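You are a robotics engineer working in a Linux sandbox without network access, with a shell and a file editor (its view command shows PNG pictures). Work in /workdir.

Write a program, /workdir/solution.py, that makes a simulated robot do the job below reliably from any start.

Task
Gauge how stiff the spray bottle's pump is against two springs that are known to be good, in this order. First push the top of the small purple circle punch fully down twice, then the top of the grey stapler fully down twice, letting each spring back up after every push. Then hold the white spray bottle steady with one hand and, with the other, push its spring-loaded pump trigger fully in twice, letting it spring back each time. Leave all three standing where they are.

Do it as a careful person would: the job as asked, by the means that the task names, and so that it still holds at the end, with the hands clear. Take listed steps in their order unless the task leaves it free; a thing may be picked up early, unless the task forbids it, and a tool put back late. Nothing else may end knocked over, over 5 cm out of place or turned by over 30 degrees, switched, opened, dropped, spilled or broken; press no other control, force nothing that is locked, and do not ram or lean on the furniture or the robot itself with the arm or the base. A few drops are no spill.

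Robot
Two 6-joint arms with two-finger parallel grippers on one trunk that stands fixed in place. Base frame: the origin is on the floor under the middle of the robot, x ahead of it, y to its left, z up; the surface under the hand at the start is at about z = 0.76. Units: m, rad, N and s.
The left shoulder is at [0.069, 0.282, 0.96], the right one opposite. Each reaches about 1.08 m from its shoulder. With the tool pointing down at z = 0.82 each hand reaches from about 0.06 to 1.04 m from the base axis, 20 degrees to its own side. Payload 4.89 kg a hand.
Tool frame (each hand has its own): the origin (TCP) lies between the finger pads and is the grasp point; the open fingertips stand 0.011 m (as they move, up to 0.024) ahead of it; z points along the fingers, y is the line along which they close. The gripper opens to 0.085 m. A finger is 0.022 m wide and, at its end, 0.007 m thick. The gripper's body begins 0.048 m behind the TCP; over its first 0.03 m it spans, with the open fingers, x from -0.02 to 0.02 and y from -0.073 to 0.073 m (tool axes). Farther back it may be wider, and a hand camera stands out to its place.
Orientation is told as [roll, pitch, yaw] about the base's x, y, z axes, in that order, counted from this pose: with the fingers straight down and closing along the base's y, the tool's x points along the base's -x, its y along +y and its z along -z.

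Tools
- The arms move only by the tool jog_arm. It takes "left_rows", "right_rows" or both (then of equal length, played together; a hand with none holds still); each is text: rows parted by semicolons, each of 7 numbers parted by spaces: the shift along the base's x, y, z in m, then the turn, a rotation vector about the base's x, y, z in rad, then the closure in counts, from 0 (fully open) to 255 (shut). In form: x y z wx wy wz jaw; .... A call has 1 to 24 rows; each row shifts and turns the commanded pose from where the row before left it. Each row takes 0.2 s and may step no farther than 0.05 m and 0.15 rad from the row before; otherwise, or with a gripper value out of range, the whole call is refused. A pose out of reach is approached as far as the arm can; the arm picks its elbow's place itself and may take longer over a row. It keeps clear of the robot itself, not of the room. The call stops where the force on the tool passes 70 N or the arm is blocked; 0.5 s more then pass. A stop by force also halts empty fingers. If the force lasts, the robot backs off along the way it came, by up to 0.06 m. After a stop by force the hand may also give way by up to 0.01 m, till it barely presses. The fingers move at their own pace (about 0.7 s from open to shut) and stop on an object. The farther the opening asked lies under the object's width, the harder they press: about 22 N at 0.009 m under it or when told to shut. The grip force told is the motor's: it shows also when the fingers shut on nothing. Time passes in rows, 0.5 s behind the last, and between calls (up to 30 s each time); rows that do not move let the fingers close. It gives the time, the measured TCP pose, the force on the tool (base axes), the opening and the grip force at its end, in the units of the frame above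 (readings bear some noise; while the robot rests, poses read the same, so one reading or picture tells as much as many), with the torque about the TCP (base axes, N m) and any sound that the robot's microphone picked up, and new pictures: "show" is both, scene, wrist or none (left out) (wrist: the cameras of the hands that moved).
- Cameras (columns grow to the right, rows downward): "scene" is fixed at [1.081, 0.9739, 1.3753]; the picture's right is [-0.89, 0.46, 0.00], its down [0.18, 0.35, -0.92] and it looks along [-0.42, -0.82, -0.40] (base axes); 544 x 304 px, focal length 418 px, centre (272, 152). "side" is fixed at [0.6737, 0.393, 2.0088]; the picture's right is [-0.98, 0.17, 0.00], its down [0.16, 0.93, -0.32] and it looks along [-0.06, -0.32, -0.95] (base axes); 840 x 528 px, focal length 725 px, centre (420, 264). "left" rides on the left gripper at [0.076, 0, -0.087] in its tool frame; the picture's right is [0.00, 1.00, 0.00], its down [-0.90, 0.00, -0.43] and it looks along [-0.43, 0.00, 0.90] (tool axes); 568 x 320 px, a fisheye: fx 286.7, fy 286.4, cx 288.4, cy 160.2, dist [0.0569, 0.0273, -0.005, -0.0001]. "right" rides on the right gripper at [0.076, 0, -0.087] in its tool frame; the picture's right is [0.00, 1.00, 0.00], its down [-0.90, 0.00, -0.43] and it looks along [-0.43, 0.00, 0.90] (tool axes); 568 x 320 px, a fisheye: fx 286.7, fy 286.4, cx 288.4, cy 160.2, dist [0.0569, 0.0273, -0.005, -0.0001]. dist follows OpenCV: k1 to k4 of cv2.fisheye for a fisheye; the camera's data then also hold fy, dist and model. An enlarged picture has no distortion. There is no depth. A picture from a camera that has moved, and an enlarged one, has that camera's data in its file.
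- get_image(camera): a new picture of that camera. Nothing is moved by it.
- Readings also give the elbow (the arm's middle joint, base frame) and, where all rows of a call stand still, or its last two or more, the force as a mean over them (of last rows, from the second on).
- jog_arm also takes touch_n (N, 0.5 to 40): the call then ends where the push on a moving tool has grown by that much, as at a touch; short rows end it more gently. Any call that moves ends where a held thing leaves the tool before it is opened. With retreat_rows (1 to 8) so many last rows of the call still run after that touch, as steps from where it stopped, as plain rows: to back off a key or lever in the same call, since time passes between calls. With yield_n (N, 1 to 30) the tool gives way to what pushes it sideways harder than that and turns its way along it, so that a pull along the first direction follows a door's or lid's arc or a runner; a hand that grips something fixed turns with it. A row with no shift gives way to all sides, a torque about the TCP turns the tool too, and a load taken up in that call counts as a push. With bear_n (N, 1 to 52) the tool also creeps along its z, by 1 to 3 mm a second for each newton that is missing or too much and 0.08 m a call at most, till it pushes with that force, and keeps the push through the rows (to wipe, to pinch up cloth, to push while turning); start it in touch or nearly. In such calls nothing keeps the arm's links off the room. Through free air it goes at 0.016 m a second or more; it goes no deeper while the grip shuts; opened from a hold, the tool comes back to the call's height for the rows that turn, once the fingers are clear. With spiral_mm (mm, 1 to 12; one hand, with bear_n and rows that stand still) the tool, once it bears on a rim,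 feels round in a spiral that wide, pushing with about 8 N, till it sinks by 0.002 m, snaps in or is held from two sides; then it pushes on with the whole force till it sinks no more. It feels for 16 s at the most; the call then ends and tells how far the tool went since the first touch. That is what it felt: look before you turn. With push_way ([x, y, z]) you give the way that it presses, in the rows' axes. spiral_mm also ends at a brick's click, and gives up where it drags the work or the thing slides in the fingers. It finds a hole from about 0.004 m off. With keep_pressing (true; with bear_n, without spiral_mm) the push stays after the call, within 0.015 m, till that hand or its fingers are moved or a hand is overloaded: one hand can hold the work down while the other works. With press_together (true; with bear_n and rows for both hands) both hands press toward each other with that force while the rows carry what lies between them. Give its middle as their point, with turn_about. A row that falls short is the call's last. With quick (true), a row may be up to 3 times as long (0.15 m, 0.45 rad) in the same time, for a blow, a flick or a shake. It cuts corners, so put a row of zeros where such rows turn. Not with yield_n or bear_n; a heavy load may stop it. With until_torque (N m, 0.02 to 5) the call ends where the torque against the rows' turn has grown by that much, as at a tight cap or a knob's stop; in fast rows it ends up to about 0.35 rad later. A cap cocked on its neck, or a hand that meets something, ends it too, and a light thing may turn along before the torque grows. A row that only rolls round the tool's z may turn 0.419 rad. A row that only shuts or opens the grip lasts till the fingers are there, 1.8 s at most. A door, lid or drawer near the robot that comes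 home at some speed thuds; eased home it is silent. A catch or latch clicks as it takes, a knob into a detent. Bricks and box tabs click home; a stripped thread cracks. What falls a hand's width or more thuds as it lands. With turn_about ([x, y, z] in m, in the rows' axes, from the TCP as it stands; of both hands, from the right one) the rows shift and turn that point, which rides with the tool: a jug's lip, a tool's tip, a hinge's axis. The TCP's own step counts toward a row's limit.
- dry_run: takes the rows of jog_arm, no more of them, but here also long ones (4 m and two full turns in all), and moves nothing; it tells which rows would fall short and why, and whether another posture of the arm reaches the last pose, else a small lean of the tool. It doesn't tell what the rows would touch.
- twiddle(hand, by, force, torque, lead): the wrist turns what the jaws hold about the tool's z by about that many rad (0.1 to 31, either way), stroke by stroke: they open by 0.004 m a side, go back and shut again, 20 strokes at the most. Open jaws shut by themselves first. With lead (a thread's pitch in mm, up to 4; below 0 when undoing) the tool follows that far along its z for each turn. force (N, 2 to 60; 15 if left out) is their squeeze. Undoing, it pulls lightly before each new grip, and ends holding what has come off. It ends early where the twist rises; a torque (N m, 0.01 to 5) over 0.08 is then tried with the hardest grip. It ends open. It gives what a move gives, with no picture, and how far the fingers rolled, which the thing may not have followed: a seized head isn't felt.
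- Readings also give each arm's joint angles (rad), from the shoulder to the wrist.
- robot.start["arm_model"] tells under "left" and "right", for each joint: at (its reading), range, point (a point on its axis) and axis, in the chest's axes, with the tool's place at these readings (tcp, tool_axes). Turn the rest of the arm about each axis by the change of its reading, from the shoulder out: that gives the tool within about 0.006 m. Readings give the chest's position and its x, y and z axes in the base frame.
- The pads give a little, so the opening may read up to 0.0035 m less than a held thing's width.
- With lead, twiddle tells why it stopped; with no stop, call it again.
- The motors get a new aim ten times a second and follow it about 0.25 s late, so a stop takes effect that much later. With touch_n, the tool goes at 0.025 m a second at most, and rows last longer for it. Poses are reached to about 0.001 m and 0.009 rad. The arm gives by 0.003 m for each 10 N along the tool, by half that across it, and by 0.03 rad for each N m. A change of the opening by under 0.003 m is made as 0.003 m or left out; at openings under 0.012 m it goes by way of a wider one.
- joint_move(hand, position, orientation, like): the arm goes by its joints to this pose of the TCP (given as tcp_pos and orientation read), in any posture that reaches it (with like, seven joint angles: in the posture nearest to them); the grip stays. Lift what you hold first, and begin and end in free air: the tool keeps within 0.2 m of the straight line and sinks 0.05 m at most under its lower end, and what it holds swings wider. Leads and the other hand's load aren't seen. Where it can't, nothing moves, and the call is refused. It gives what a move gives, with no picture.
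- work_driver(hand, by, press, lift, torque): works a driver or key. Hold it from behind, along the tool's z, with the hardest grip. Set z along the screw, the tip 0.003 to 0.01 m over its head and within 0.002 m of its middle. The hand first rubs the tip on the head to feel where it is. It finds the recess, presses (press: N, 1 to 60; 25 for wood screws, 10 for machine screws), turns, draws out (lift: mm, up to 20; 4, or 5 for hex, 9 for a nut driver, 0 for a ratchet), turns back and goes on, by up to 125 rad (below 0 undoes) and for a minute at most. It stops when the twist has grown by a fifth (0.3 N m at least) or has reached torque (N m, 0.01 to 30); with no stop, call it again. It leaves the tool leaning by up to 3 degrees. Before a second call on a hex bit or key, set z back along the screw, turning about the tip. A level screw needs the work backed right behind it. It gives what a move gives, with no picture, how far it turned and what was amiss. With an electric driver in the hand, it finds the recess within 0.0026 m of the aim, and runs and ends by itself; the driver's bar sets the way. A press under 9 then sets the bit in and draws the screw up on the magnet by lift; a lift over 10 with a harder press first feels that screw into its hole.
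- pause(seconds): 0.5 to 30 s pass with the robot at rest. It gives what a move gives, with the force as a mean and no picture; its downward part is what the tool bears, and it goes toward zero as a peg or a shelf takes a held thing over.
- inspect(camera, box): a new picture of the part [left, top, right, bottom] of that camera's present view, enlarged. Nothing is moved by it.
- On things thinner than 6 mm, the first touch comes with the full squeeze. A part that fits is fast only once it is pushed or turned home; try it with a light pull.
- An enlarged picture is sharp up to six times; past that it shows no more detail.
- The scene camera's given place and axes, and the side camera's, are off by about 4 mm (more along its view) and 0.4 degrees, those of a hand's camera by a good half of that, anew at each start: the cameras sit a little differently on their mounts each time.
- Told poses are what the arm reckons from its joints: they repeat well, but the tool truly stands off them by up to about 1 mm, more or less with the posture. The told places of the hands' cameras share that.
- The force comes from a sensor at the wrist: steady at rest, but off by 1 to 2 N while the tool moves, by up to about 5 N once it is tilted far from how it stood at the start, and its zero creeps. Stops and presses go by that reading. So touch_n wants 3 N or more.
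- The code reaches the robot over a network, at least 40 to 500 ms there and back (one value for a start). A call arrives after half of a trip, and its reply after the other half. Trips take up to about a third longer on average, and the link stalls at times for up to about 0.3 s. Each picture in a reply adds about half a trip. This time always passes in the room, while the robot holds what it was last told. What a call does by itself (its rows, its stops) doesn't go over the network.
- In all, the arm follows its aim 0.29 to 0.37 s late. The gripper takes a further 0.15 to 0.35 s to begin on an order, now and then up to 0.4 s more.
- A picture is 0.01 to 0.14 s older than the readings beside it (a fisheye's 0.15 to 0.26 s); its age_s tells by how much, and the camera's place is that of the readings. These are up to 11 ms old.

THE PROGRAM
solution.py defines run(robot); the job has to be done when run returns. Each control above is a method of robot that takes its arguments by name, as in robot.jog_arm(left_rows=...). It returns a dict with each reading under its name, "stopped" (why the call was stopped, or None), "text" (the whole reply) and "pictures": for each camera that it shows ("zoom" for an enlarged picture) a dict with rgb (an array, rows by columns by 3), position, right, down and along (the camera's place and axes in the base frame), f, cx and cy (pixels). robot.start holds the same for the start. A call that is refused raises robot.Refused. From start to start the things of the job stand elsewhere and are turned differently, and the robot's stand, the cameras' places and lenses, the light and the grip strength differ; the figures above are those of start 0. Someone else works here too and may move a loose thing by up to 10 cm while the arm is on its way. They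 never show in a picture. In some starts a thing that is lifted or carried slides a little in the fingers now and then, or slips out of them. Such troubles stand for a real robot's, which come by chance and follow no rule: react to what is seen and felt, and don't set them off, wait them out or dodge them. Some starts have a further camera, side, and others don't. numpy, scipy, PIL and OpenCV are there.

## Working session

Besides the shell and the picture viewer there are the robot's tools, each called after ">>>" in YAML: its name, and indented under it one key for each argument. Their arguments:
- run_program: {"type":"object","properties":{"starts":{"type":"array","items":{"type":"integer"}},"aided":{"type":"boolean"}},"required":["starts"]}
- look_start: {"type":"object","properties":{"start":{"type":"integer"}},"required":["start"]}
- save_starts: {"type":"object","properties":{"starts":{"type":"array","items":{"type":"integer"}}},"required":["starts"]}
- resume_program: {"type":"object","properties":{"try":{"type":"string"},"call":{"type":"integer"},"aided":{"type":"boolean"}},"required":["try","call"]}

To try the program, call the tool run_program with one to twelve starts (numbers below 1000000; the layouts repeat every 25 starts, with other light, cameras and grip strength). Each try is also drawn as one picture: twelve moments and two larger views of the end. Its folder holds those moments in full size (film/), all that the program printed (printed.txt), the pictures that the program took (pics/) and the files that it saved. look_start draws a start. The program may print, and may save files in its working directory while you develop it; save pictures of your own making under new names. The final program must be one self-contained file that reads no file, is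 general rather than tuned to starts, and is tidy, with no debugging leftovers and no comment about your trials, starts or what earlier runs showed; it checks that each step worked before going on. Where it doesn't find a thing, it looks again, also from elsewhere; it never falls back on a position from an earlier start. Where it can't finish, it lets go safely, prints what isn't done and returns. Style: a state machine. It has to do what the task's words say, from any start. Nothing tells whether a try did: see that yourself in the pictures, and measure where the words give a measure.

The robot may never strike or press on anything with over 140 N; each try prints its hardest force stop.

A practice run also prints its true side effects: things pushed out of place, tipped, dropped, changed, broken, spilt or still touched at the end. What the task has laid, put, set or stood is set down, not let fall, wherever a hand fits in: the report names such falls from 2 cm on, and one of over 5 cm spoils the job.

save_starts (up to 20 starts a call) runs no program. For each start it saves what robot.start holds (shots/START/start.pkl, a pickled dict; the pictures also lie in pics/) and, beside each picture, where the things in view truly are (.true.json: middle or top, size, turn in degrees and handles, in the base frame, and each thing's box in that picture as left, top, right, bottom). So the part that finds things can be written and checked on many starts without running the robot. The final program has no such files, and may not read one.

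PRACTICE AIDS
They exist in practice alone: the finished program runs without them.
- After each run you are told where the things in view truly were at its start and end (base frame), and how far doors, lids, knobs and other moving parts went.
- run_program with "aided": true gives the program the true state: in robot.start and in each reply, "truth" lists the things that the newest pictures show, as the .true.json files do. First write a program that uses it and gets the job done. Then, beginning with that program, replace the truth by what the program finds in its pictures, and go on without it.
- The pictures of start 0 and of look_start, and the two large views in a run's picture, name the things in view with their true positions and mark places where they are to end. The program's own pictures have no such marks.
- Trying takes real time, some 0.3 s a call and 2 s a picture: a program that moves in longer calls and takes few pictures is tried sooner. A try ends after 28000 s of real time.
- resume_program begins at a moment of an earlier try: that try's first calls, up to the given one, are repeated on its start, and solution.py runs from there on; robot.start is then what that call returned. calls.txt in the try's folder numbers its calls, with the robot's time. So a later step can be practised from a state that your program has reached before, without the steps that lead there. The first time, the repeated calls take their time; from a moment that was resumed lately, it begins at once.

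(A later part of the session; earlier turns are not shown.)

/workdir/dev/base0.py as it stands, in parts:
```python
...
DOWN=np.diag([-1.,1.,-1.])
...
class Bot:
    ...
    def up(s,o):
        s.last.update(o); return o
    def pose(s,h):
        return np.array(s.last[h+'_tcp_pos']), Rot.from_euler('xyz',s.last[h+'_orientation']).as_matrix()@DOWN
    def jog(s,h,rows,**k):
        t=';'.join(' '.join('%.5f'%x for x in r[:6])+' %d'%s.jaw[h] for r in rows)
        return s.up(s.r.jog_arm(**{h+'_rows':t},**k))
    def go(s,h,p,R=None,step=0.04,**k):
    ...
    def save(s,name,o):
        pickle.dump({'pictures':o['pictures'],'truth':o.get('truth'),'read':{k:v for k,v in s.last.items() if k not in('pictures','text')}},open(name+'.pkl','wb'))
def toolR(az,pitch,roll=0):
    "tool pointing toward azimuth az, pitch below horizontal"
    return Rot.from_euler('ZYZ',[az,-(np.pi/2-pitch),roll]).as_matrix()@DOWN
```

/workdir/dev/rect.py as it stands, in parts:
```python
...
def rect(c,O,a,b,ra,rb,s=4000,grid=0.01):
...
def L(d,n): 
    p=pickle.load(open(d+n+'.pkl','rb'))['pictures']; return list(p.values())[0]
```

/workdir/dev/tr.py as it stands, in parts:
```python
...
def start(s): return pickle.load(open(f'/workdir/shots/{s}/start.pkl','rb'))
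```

View /workdir/dev/v.png

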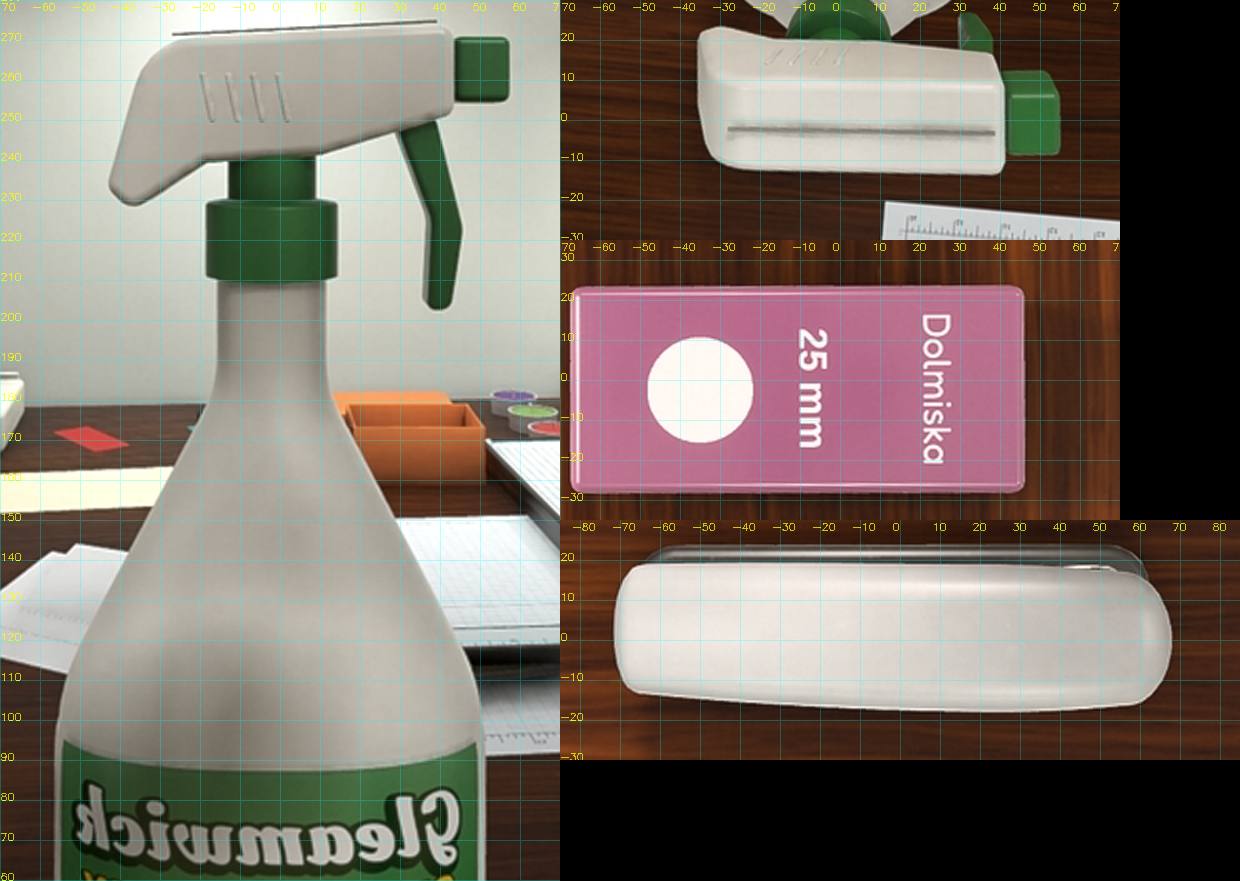

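```bash
cd /workdir/dev; cat > ex2.py <<'E'
def run(robot):
    b=Bot(robot)
    T={t['name']:t for t in robot.start['truth']}
    b.jaw['left']=255
    for h in('left','right'):
        p,R=b.pose(h); o=b.go(h,[p[0],p[1],1.15])
    B=np.array(T['spray bottle']['centre']); yaw=np.radians(T['spray bottle']['yaw'])
    P=np.array(T['circle punch']['centre']); S=np.array(T['stapler']['centre'])
    def probe(h,d,name,n,step,fmax):
        d=np.array(d,float)
        f0=np.array(b.up(robot.pause(seconds=0.5))[h+'_ft_force'])
        o=b.jog(h,[np.r_[d*0.003,0,0,0]]*20,touch_n=3); print(o['text'])
        for i in range(n):
            o=b.jog(h,[np.r_[d*step,0,0,0]],**({'show':'scene'} if i%3==2 else {}))
            f=np.array(o[h+'_ft_force'])-f0
            now=[t['now'] for t in o.get('truth',[]) if t['name']==name] if i%3==2 else ''
            print(i,o[h+'_tcp_pos'],np.round(f,1),o[h+'_torque'],now,o['stopped'],o.get('sound'))
            if -f@d>fmax or o['stopped']: break
        print(o['text'])
        b.jog(h,[np.r_[-d*0.01,0,0,0]]*5)
    b.go('left',[P[0]-0.034,P[1],0.95]); b.go('left',[P[0]-0.034,P[1],0.86])
    probe('left',[0,0,-1],'punch lever',40,0.0015,60)
    b.go('left',[P[0]-0.034,P[1],0.92]); b.go('left',[S[0],S[1]+0.045,0.92]);b.go('left',[S[0],S[1]+0.045,0.87])
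    probe('left',[0,0,-1],'stapler arm',40,0.0015,60)
    b.go('left',[S[0],S[1]+0.045,1.05])
    n=-np.array([np.cos(yaw),np.sin(yaw),0]); az=yaw+np.pi
    A=B-0.002*n; A[2]=0.76
    Rh=toolR(az,np.radians(75))
    G=A-0.01*n+[0,0,0.25]
    b.go('right',G+[0,0,0.13],Rh); b.go('right',G-Rh[:,2]*0.06);b.go('right',G)
    b.jaw['right']=255; o=b.jog('right',[np.zeros(6)]*6,show='both'); print(o['text'])
    Rp=toolR(yaw,np.radians(20))
    C=A+0.047*n+[0,0,0.212]-Rp[:,2]*0.024
    b.go('left',C+0.2*n+[0,0,0.05],Rp); o=b.go('left',C+0.02*n,show='both'); print(o['text'])
    probe('left',-n,'spray bottle trigger',30,0.0015,30)
    b.jaw['right']=0; o=b.jog('right',[np.zeros(6)]*6); b.go('right',G-Rh[:,2]*0.1)
E
cat base0.py ex2.py > ../solution.py
```

```text
(no output)
```

>>> run_program:
  starts: [5]
  aided: true

```text
start 5: the program ran to its end; ended at 122 s after 99 calls; force stops 0; side effects: none; picture: runs/004_start5/film.png
truly, at the start (base frame, m): punch lever middle [0.652, 0.0, 0.801], turned to -0.0 degrees (shut 0.0, open 8.0); stapler arm middle [0.655, 0.198, 0.801], turned to -0.0 degrees (shut 0.0, open 9.0); spray bottle middle [0.6, -0.243, 0.895], turned -85.0 degrees; spray bottle trigger middle [0.596, -0.206, 0.985], turned to -0.0 degrees (shut 0.0, open 20.0); stapler middle [0.655, 0.2, 0.776], turned -90.0 degrees; circle punch middle [0.655, 0.0, 0.775], turned -90.0 degrees; bone folder middle [0.843, 0.272, 0.763], turned -4.0 degrees; pulpboard coaster middle [0.785, -0.44, 0.761], turned -88.0 degrees; swing-out ruler middle [0.819, -0.162, 0.773], turned to 0.0 degrees (shut 88.0, open 0.0); orange box blank middle [0.865, 0.385, 0.76], its own corners [[0.76, 0.451, 0.761], [0.754, 0.33, 0.761], [0.97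, 0.319, 0.761], [0.976, 0.439, 0.761]], 100% lying open; rubber stamp middle [0.872, -0.455, 0.773], turned -81.0 degrees; paper offcut middle [0.905, -0.321, 0.76], its own corners [[0.841, -0.316, 0.76], [0.879, -0.38, 0.76], [0.969, -0.326, 0.76], [0.931, -0.262, 0.76]], 100% lying open; clear guide rail middle [0.967, 0.148, 0.813], turned to 91.0 degrees (shut 0.0, open 92.0); folded paper slip middle [0.917, -0.301, 0.769], its own corners [[0.874, -0.282, 0.762], [0.909, -0.348, 0.762], [0.911, -0.347, 0.763], [0.876, -0.281, 0.763]], 52% lying open; folded scrap paper middle [0.913, -0.312, 0.763], its own corners [[0.854, -0.289, 0.76], [0.906, -0.375, 0.76], [0.906, -0.375, 0.761], [0.855, -0.289, 0.761]], 51% lying open
truly, at the end (base frame, m): punch lever middle [0.653, 0.0, 0.801], turned to -0.0 degrees (shut 0.0, open 8.0); stapler arm middle [0.657, 0.197, 0.801], turned to -0.0 degrees (shut 0.0, open 9.0); spray bottle middle [0.6, -0.243, 0.895], turned -85.0 degrees; spray bottle trigger middle [0.596, -0.206, 0.985], turned to -0.0 degrees (shut 0.0, open 20.0); circle punch middle [0.656, 0.0, 0.775], turned -90.0 degrees; swing-out ruler middle [0.819, -0.162, 0.773], turned to 0.0 degrees (shut 88.0, open 0.0); stapler middle [0.657, 0.198, 0.776], turned -91.0 degrees; grid sheet middle [0.898, 0.001, 0.76], its own corners [[0.758, 0.217, 0.76], [0.758, -0.215, 0.76], [1.038, -0.215, 0.76], [1.038, 0.217, 0.76]], 100% lying open; pulpboard coaster middle [0.785, -0.44, 0.761], turned -88.0 degrees; folded paper slip middle [0.917, -0.301, 0.769], its own corners [[0.874, -0.282, 0.762], [0.909, -0.348, 0.762], [0.911, -0.347, 0.763], [0.876, -0.281, 0.763]], 52% lying open; paper offcut middle [0.905, -0.321, 0.76], its own corners [[0.841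, -0.316, 0.76], [0.879, -0.38, 0.76], [0.969, -0.326, 0.76], [0.931, -0.262, 0.76]], 100% lying open; folded scrap paper middle [0.913, -0.312, 0.763], its own corners [[0.854, -0.289, 0.76], [0.906, -0.375, 0.76], [0.906, -0.375, 0.761], [0.855, -0.289, 0.761]], 51% lying open
truly, parts that move: punch lever turns from 0 (shut) to 8 (open) degrees: -0 at the start, -0 to 8.5 on the way, -0 at the end; stapler arm turns from 0 (shut) to 9 (open) degrees: -0 at the start, -0 to 9 on the way, -0 at the end; spray bottle trigger turns from 0 (shut) to 20 (open) degrees: -0 at the start, -0 to 20 on the way, -0 at the end; swing-out ruler turns from 88 (shut) to 0 (open) degrees: 0 at the start, 0 to 0 on the way, 0 at the end; clear guide rail turns from 0 (shut) to 92 (open) degrees: 91 at the start, 91 to 91 on the way, 91 at the end
nged by as much as was asked; the commanded pose now lies on the row's line, as far along as the tool got
0 [0.5942, -0.1729, 0.98] [0.7 2.2 0.2] [0.09, 0.01, 0.13]  None None
1 [0.5945, -0.1735, 0.9802] [-0.3  5.2  0.2] [0.07, 0.01, 0.08]  None None
2 [0.5947, -0.1749, 0.98] [-0.7  7.1  0.2] [0.1, -0.01, 0.13] [0.9] None None
3 [0.5946, -0.1764, 0.9795] [-0.4  8.1  0.6] [0.16, 0.0, 0.18]  None None
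4 [0.5948, -0.1775, 0.9791] [0.1 9.1 0.5] [0.14, 0.01, 0.06]  None None
5 [0.5948, -0.1784, 0.9792] [0.2 9.5 0.5] [0.17, 0.02, 0.09] [6.6] None None
6 [0.595, -0.1799, 0.9789] [-0.2 10.3  0. ] [0.08, 0.02, 0.14]  None None
7 [0.5952, -0.1818, 0.9783] [-1.3 10.9  0.5] [0.18, 0.01, 0.15]  None None
8 [0.5954, -0.1823, 0.9783] [-0.9 11.6  0.5] [0.21, 0.0, 0.11] [12.7] None None
9 [0.5954, -0.1839, 0.9782] [-0.1 12.4  0.7] [0.25, 0.05, 0.06]  None None
10 [0.5957, -0.1853, 0.9781] [-0.8 12.9  0.3] [0.21, 0.04, 0.11]  None None
11 [0.5957, -0.1865, 0.978] [-0.4 13.4 -0.1] [0.15, 0.04, 0.04] [19.6] None None
12 [0.5961, -0.1872, 0.9779] [-0.8 15.   0.4] [0.21, 0.05, 0.05]  None None
13 [0.5961, -0.1879, 0.9781] [-1.2 16.7  0.2] [0.18, 0.02, 0.09]  None None
14 [0.5965, -0.1889, 0.9781] [-2.  19.1  0.4] [0.2, 0.04, 0.01] [20.0] None None
15 [0.5968, -0.1897, 0.978] [-2.1 21.1  0.3] [0.19, 0.04, 0.04]  None None
16 [0.5969, -0.1902, 0.978] [-2.8 22.7  0. ] [0.14, 0.03, 0.06]  None None
17 [0.5969, -0.1911, 0.9779] [-2.8 24.8  0.4] [0.19, 0.01, 0.08] [20.0] None None
18 [0.5969, -0.1917, 0.9782] [-2.6 26.8  0. ] [0.14, 0.02, 0.1]  None None
19 [0.5973, -0.1927, 0.978] [-3.1 28.9  0.2] [0.15, 0.01, 0.1]  None None
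20 [0.5976, -0.1936, 0.978] [-3.2 31.5  0. ] [0.1, 0.02, 0.04] [20.0] None None
clock: 115.5
left_tcp_pos: [0.5976, -0.1936, 0.978]
left_orientation: [-0.009, -1.218, -1.469]
left_ft_force: [-3.2, 30.9, 0.3]
left_torque: [0.1, 0.02, 0.04]
left_grip_width: 0.0
left_finger_force: 24.3
left_joint angles: [0.435, 0.782, 0.0, 1.588, 3.309, 0.623, -0.532]
left_elbow: [0.3289, 0.2879, 1.262]
right_tcp_pos: [0.6029, -0.2657, 1.011]
right_orientation: [0.002, -0.237, 1.649]
right_ft_force: [3.9, -30.6, -0.7]
right_torque: [-0.47, 0.01, -0.05]
right_grip_width: 0.024
right_finger_force: 33.5
right_joint angles: [-0.066, 0.166, 0.0, 1.742, 1.871, 1.337, -1.721]
right_elbow: [0.1302, -0.418, 1.3789]
left joints allow a turn about the tool's z of: [2.443, -3.491]
chest position: [0.0, -0.0, 0.96]
chest axes: [[1.0, 0.0, -0.0001], [0.0, 1.0, 0.0001], [0.0001, -0.0001, 1.0]]
```

```bash
cd /workdir; grep -vE '^(right_|chest|left_(elbow|joint|grip|finger|orient|torque)|left joints|right joints|clock)' runs/004_start5/printed.txt | cut -c1-260 | head -75
```

```text
left_tcp_pos: [0.6217, -0.0001, 0.8296]
left_ft_force: [0.7, 0.1, 1.2]
stopped in row 13 (left hand): the force on the tool changed by as much as was asked; the commanded pose now lies on the row's line, as far along as the tool got
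0 [0.6216, -0.0001, 0.8296] [0.3 0.4 2.7] [-0.06, 0.11, 0.0]  None None
1 [0.6215, -0.0001, 0.8291] [-0.8  0.9  5.8] [-0.04, 0.09, 0.01]  None None
2 [0.6214, -0.0001, 0.8285] [-1.9  1.6  7.5] [-0.09, 0.02, 0.02] [1.0] None None
3 [0.6213, -0.0003, 0.8272] [-2.5  1.6  8.8] [-0.05, 0.02, 0.02]  None None
4 [0.6211, -0.0001, 0.8266] [-2.3  1.8  9.5] [-0.04, 0.06, 0.02]  None None
5 [0.6209, -0.0002, 0.8256] [-3.4  1.9 10.9] [-0.01, 0.01, 0.03] [3.6] None None
6 [0.6209, -0.0001, 0.8251] [-3.2  2.  11.7] [0.01, 0.04, 0.03]  None None
7 [0.621, -0.0001, 0.824] [-4.   2.2 13.1] [0.02, -0.01, 0.05]  None None
8 [0.6208, -0.0, 0.8226] [-4.9  0.6 14.3] [-0.07, 0.02, 0.03] [6.1] None None
9 [0.6207, -0.0001, 0.8219] [-4.4  2.5 14.9] [0.02, 0.02, 0.02]  None None
10 [0.6207, -0.0002, 0.8208] [-5.3  0.9 16.7] [-0.07, 0.04, 0.03]  None None
11 [0.6216, -0.0004, 0.82] [-6.1  0.3 18.1] [0.05, -0.04, 0.02] [8.5] None None
12 [0.6216, -0.0005, 0.8199] [-6.5  0.7 21. ] [0.03, -0.04, 0.02]  None None
13 [0.6216, -0.0005, 0.8199] [-7.3  1.3 23.5] [0.02, -0.08, 0.03]  None None
14 [0.6216, -0.0005, 0.8198] [-8.3  1.8 27.5] [0.05, -0.05, 0.04] [8.5] None None
15 [0.6217, -0.0005, 0.8198] [-9.   2.1 29.6] [0.07, -0.07, 0.03]  None None
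16 [0.6218, -0.0005, 0.8198] [-10.    2.9  33.8] [0.06, -0.04, 0.04]  None None
17 [0.6217, -0.0005, 0.8197] [-9.2  2.3 35.2] [0.07, -0.19, 0.04] [8.5] None None
18 [0.6218, -0.0005, 0.8197] [-9.7  2.9 37.3] [0.07, -0.17, 0.04]  None None
19 [0.6218, -0.0006, 0.8196] [-11.1   3.6  41.4] [0.05, -0.18, 0.05]  None None
20 [0.6218, -0.0006, 0.8196] [-11.4   3.9  43.5] [0.1, -0.16, 0.05] [8.5] None None
21 [0.6218, -0.0006, 0.8196] [-13.    4.3  47.8] [0.12, -0.22, 0.07]  None None
22 [0.6219, -0.0007, 0.8195] [-13.3   4.9  49.7] [0.08, -0.2, 0.07]  None None
23 [0.6219, -0.0007, 0.8195] [-14.6   5.6  53.9] [0.08, -0.25, 0.07] [8.5] None None
24 [0.622, -0.0007, 0.8195] [-15.1   5.6  56.1] [0.14, -0.24, 0.07]  None None
25 [0.6221, -0.0008, 0.8196] [-16.4   6.4  60.4] [0.12, -0.29, 0.08]  None None
left_tcp_pos: [0.6221, -0.0008, 0.8196]
left_ft_force: [-16.1, 6.6, 60.7]
left_tcp_pos: [0.6556, 0.2452, 0.8378]
left_ft_force: [1.2, 0.3, 2.0]
stopped in row 13 (left hand): the force on the tool changed by as much as was asked; the commanded pose now lies on the row's line, as far along as the tool got
0 [0.6557, 0.2453, 0.8372] [-0.3  0.8  2.3] [-0.03, 0.04, 0.0]  None None
1 [0.6554, 0.2457, 0.8362] [0.  0.8 2.6] [-0.01, 0.1, 0.0]  None None
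2 [0.6555, 0.2453, 0.8344] [0.1 1.6 3.3] [0.04, 0.13, 0.0] [4.6] None None
3 [0.6553, 0.2454, 0.8333] [-0.6  0.3  3.1] [0.04, 0.11, 0.0]  None None
4 [0.6554, 0.2455, 0.8319] [-0.3  2.1  3.9] [0.08, 0.07, 0.01]  None None
5 [0.6554, 0.2457, 0.8307] [-1.   0.7  3.7] [0.05, 0.08, 0.01] [6.7] None None
6 [0.6555, 0.2458, 0.8296] [-0.3  2.9  4.4] [0.06, 0.06, 0.01]  None None
7 [0.6556, 0.2459, 0.8278] [-0.1  2.9  4.9] [0.06, 0.07, 0.02]  None None
8 [0.6555, 0.2461, 0.8266] [-0.3  2.7  4.6] [0.07, 0.02, 0.01] [8.9] None None
9 [0.6555, 0.2461, 0.8264] [-0.6  2.7  8.3] [0.04, 0.11, 0.0]  None None
10 [0.6555, 0.246, 0.8263] [-1.5  2.6 11. ] [0.05, 0.08, 0.0]  None None
11 [0.6556, 0.2459, 0.8263] [-2.1  2.8 13.2] [0.05, 0.1, -0.01] [9.0] None None
12 [0.6557, 0.2459, 0.8262] [-3.4  3.1 18. ] [0.03, 0.11, -0.01]  None None
13 [0.6558, 0.2458, 0.8261] [-4.  3. 20.] [0.08, 0.13, -0.01]  None None
14 [0.6559, 0.2457, 0.8261] [-5.3  3.5 24.4] [0.03, 0.15, -0.02] [9.0] None None
15 [0.656, 0.2453, 0.8261] [-5.8  3.4 26.7] [0.05, 0.17, -0.02]  None None
16 [0.6561, 0.2452, 0.8261] [-4.5  3.1 30.5] [-0.01, 0.15, -0.02]  None None
17 [0.6562, 0.2451, 0.8261] [-4.8  3.  33. ] [0.02, 0.21, -0.02] [9.0] None None
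18 [0.6564, 0.245, 0.826] [-6.4  3.5 37.8] [-0.02, 0.16, -0.03]  None None
19 [0.6565, 0.245, 0.8259] [-6.7  3.5 39.6] [0.0, 0.22, -0.03]  None None
20 [0.6566, 0.2449, 0.8259] [-7.8  3.5 41.8] [0.02, 0.17, -0.04] [9.0] None None
21 [0.6569, 0.2448, 0.8258] [-8.7  3.7 46.5] [0.03, 0.22, -0.05]  None None
22 [0.657, 0.2448, 0.8257] [-6.5  2.9 48. ] [0.0, 0.22, -0.05]  None None
23 [0.6571, 0.2449, 0.8256] [-8.1  1.1 52.5] [-0.09, 0.28, -0.04] [9.0] None None
24 [0.6573, 0.2448, 0.8256] [-8.2  3.3 55.1] [-0.02, 0.26, -0.06]  None None
25 [0.6575, 0.2447, 0.8255] [-9.2  3.5 59.3] [0.0, 0.29, -0.08]  None None
26 [0.658, 0.2446, 0.8255] [-9.7  3.8 61.6] [-0.03, 0.32, -0.08] [9.0] None None
left_tcp_pos: [0.658, 0.2446, 0.8255]
left_ft_force: [-9.3, 4.6, 62.2]
left_tcp_pos: [0.6544, 0.245, 1.0503]
left_ft_force: [0.9, 0.1, -0.3]
left_mean force: [0.94, 0.2, -0.18]
left_tcp_pos: [0.592, -0.1557, 0.9799]
left_ft_force: [-0.3, -1.0, 0.5]
left_tcp_pos: [0.5943, -0.1729, 0.98]
left_ft_force: [0.0, 0.0, 0.6]
stopped in row 8 (left hand): the force on the tool changed by as much as was asked; the commanded pose now lies on the row's line, as far along as the tool got
0 [0.5942, -0.1729, 0.98] [0.7 2.2 0.2] [0.09, 0.01, 0.13]  None None
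1 [0.5945, -0.1735, 0.9802] [-0.3  5.2  0.2] [0.07, 0.01, 0.08]  None None
2 [0.5947, -0.1749, 0.98] [-0.7  7.1  0.2] [0.1, -0.01, 0.13] [0.9] None None
3 [0.5946, -0.1764, 0.9795] [-0.4  8.1  0.6] [0.16, 0.0, 0.18]  None None
```

View /workdir/runs/004_start5/film.png

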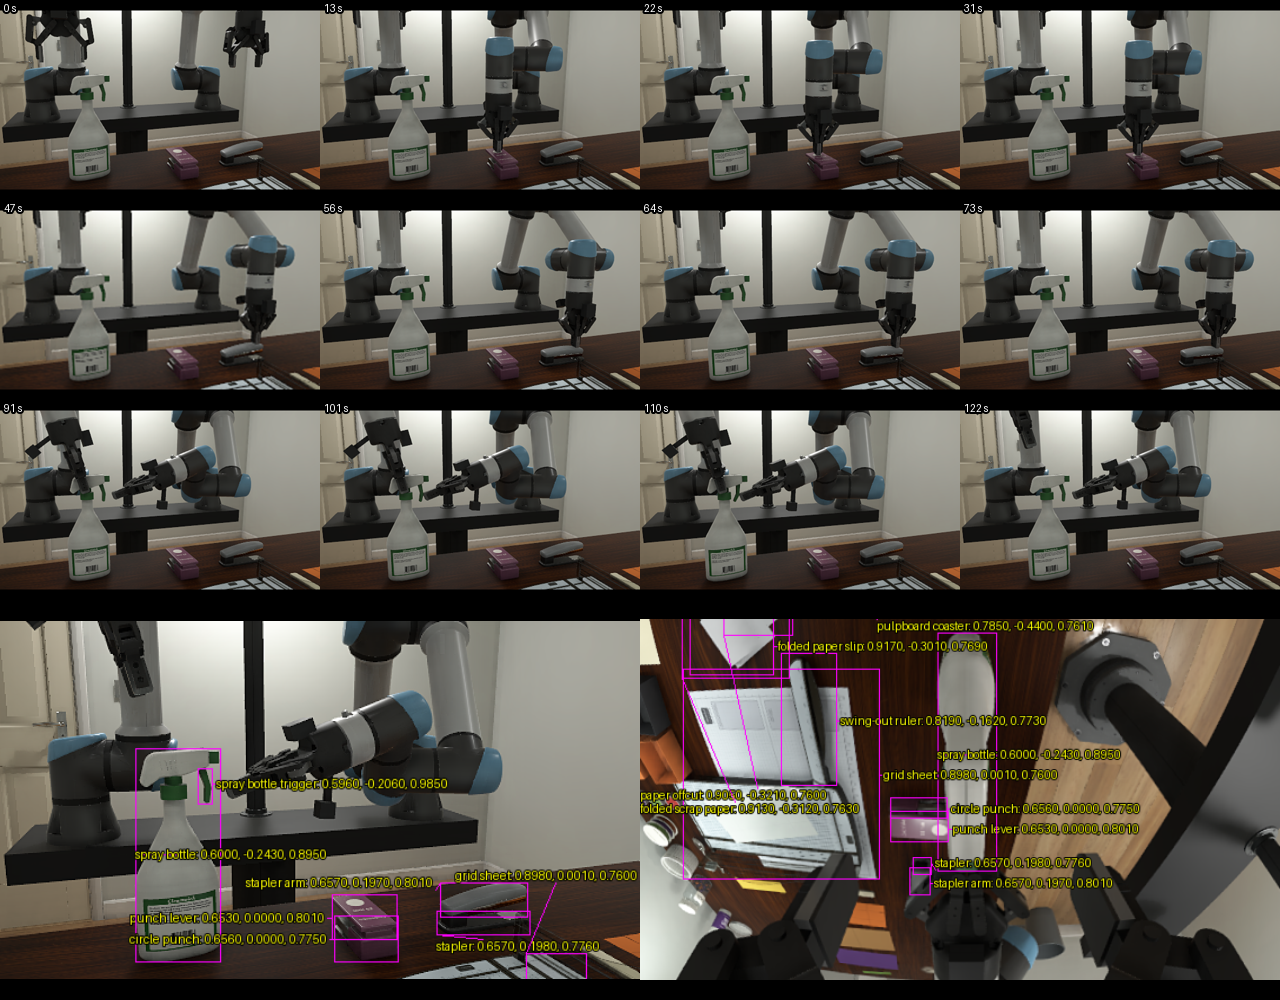

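```bash
cd /workdir/dev; cat > ex3.py <<'E'
def run(robot):
    b=Bot(robot)
    for h in('left','right'):
        p,R=b.pose(h); o=b.go(h,[p[0],p[1],1.2])
    b.go('left',[0.6,0.2,1.15],DOWN)
    def look(h,tgt,az,campitch,dist):
        R=toolR(az,campitch+np.radians(25.4))
        along=R@np.array([-.43,0,.903]); c=np.array(tgt)-along*dist
        return b.go(h,c-R@np.array([.076,0,-.087]),R)
    look('right',[0.6,0.2,1.24],np.pi/2,0,0.55)
    for i,(yaw,jaw) in enumerate([(0,0),(0,255),(np.pi/2,255),(np.pi/2,0),(np.pi/2,170),(np.pi/2,100)]):
        b.jaw['left']=jaw
        b.go('left',[0.6,0.2,1.15],toolR(yaw,np.pi/2)); b.jog('left',[np.zeros(6)]*6)
        print(jaw,b.last['left_grip_width'])
        o=robot.inspect(camera='right',box=[204,80,374,250]); b.save('hand%d'%i,o)
    o=robot.get_image(camera='right'); b.save('handw',o)
    o=robot.get_image(camera='scene'); b.save('scene',o)
    o=robot.get_image(camera='side'); b.save('side',o)
    o=robot.dry_run(left_rows='0 -0.1 0 0 0 0 0;'*4+'0 -0.1 0 0 0 0 0'); print(o)
    o=robot.dry_run(left_rows='0 0 0.05 0 0 0 0'); print(o)
    o=robot.dry_run(left_rows='0.6 0 0.05 0 0 0 0'); print(o)
    o=robot.dry_run(left_rows='-0.6 0 0.05 0 0 0 0'); print(o)
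    o=robot.pause(seconds=0.5); print(list(o))
E
cat base0.py ex3.py > ../solution.py
```

```text
(no output)
```

>>> run_program:
  starts: [10]
  aided: true

```text
start 10: the program ran to its end; ended at 39 s after 30 calls; force stops 0; side effects: none; picture: runs/005_start10/film.png
truly, at the start (base frame, m): punch lever middle [0.702, 0.0, 0.801], turned to -0.0 degrees (shut 0.0, open 8.0); stapler arm middle [0.705, 0.198, 0.801], turned to -0.0 degrees (shut 0.0, open 9.0); spray bottle middle [0.612, -0.125, 0.895], turned -92.0 degrees; spray bottle trigger middle [0.613, -0.088, 0.985], turned to -0.0 degrees (shut 0.0, open 20.0); circle punch middle [0.705, 0.0, 0.775], turned -90.0 degrees; stapler middle [0.705, 0.2, 0.776], turned -90.0 degrees; swing-out ruler middle [0.869, -0.162, 0.773], turned to 0.0 degrees (shut 88.0, open 0.0)
truly, at the end (base frame, m): punch lever middle [0.702, 0.0, 0.801], turned to -0.0 degrees (shut 0.0, open 8.0); stapler arm middle [0.705, 0.198, 0.801], turned to -0.0 degrees (shut 0.0, open 9.0); spray bottle middle [0.612, -0.125, 0.895], turned -92.0 degrees; spray bottle trigger middle [0.613, -0.088, 0.985], turned to -0.0 degrees (shut 0.0, open 20.0); stapler middle [0.705, 0.2, 0.776], turned -90.0 degrees; circle punch middle [0.705, 0.0, 0.775], turned -90.0 degrees
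truly, parts that move: punch lever turns from 0 (shut) to 8 (open) degrees: -0 at the start, -0 to -0 on the way, -0 at the end; stapler arm turns from 0 (shut) to 9 (open) degrees: -0 at the start, -0 to -0 on the way, -0 at the end; spray bottle trigger turns from 0 (shut) to 20 (open) degrees: -0 at the start, -0 to -0 on the way, -0 at the end; swing-out ruler turns from 88 (shut) to 0 (open) degrees: 0 at the start, 0 to 0 on the way, 0 at the end
s', 'axis': [0.0, -1.0, 0.0], 'pivot': [0.744, 0.0, 0.793], 'now': -0.0, 'shut_open': [0.0, 8.0]}, {'name': 'stapler arm', 'centre': [0.705, 0.198, 0.801], 'handles': [[0.705, 0.24, 0.816]], 'moves': 'turns', 'axis': [-1.0, 0.0, 0.0], 'pivot': [0.705, 0.141, 0.784], 'now': -0.0, 'shut_open': [0.0, 9.0]}, {'name': 'spray bottle', 'centre': [0.612, -0.125, 0.895], 'size': [0.111, 0.058, 0.27], 'yaw': -92.0, 'tilt': 0, 'foot_top_z': [0.76, 1.03]}, {'name': 'spray bottle trigger', 'centre': [0.613, -0.088, 0.985], 'handles': [[0.614, -0.081, 0.98]], 'moves': 'turns', 'axis': [-1.0, 0.04, 0.0], 'pivot': [0.613, -0.092, 1.008], 'now': -0.0, 'shut_open': [0.0, 20.0]}, {'name': 'stapler', 'centre': [0.705, 0.2, 0.776], 'size': [0.15, 0.038, 0.032], 'yaw': -90.0, 'tilt': 0, 'foot_top_z': [0.76, 0.792]}, {'name': 'circle punch', 'centre': [0.705, 0.0, 0.775], 'size': [0.054, 0.099, 0.03], 'yaw': -90.0, 'tilt': 0, 'foot_top_z': [0.76, 0.79]}], 'pictures': {}}
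{'stopped': None, 'text': 'every row is in reach', 'every row is in reach': '', 'truth': [{'name': 'punch lever', 'centre': [0.702, 0.0, 0.801], 'moves': 'turns', 'axis': [0.0, -1.0, 0.0], 'pivot': [0.744, 0.0, 0.793], 'now': -0.0, 'shut_open': [0.0, 8.0]}, {'name': 'stapler arm', 'centre': [0.705, 0.198, 0.801], 'handles': [[0.705, 0.24, 0.816]], 'moves': 'turns', 'axis': [-1.0, 0.0, 0.0], 'pivot': [0.705, 0.141, 0.784], 'now': -0.0, 'shut_open': [0.0, 9.0]}, {'name': 'spray bottle', 'centre': [0.612, -0.125, 0.895], 'size': [0.111, 0.058, 0.27], 'yaw': -92.0, 'tilt': 0, 'foot_top_z': [0.76, 1.03]}, {'name': 'spray bottle trigger', 'centre': [0.613, -0.088, 0.985], 'handles': [[0.614, -0.081, 0.98]], 'moves': 'turns', 'axis': [-1.0, 0.04, 0.0], 'pivot': [0.613, -0.092, 1.008], 'now': -0.0, 'shut_open': [0.0, 20.0]}, {'name': 'stapler', 'centre': [0.705, 0.2, 0.776], 'size': [0.15, 0.038, 0.032], 'yaw': -90.0, 'tilt': 0, 'foot_top_z': [0.76, 0.792]}, {'name': 'circle punch', 'centre': [0.705, 0.0, 0.775], 'size': [0.054, 0.099, 0.03], 'yaw': -90.0, 'tilt': 0, 'foot_top_z': [0.76, 0.79]}], 'pictures': {}}
['stopped', 'text', 'clock', 'left_tcp_pos', 'left_orientation', 'left_ft_force', 'left_mean force', 'left_torque', 'left_grip_width', 'left_finger_force', 'left_joint angles', 'left_elbow', 'right_tcp_pos', 'right_orientation', 'right_ft_force', 'right_mean force', 'right_torque', 'right_grip_width', 'right_finger_force', 'right_joint angles', 'right_elbow', 'chest position', 'chest axes', 'truth', 'pictures']
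```

```bash
cd /workdir/dev; sed "s/'truth.*//" ../runs/005_start10/printed.txt | cut -c1-500; python3 -c "
from rect import *
from base0 import *
d='../runs/005_start10/'
ims=[]
for i in [0,1,2,3,4]:
    r=pickle.load(open(d+'hand%d.pkl'%i,'rb'))['read']; R=Rot.from_euler('xyz',r['left_orientation']).as_matrix()@DOWN
    a=R[:,0] if i<2 else R[:,1]
    ims.append(rect(L(d,'hand%d'%i),r['left_tcp_pos'],a,-R[:,2],(-.08,.13) if i<2 else (-.085,.085),(-0.04,0.23),s=2600))
W=sum(i.shape[1] for i in ims[2:])
top=np.hstack(ims[:2]); top=cv2.copyMakeBorder(top,0,0,0,W-top.shape[1],0)
cv2.imwrite('v.png',np.vstack([top,np.hstack(ims[2:])])[:,:,::-1])
"
```

```text
0 0.0853
255 0.0
255 0.0
0 0.0848
170 0.0289
100 0.0516
{'stopped': None, 'text': 'left hand would fall short: row 4, 5 (row 4: joint 3 at its end (1 is at the shoulder); short by 0.019 m and 0.0 rad; no clear posture reaches the last pose from here)', 'left hand would fall short': 'row 4, 5 (row 4: joint 3 at its end (1 is at the shoulder); short by 0.019 m and 0.0 rad; no clear posture reaches the last pose from here)', 
{'stopped': None, 'text': 'every row is in reach', 'every row is in reach': '', 
{'stopped': None, 'text': 'left hand would fall short: row 1 (row 1: joint 3 at its end (1 is at the shoulder); short by 0.377 m and 0.0 rad; no clear posture reaches the last pose from here)', 'left hand would fall short': 'row 1 (row 1: joint 3 at its end (1 is at the shoulder); short by 0.377 m and 0.0 rad; no clear posture reaches the last pose from here)', 
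{'stopped': None, 'text': 'every row is in reach', 'every row is in reach': '', 
['stopped', 'text', 'clock', 'left_tcp_pos', 'left_orientation', 'left_ft_force', 'left_mean force', 'left_torque', 'left_grip_width', 'left_finger_force', 'left_joint angles', 'left_elbow', 'right_tcp_pos', 'right_orientation', 'right_ft_force', 'right_mean force', 'right_torque', 'right_grip_width', 'right_finger_force', 'right_joint angles', 'right_elbow', 'chest position', 'chest axes', 
```

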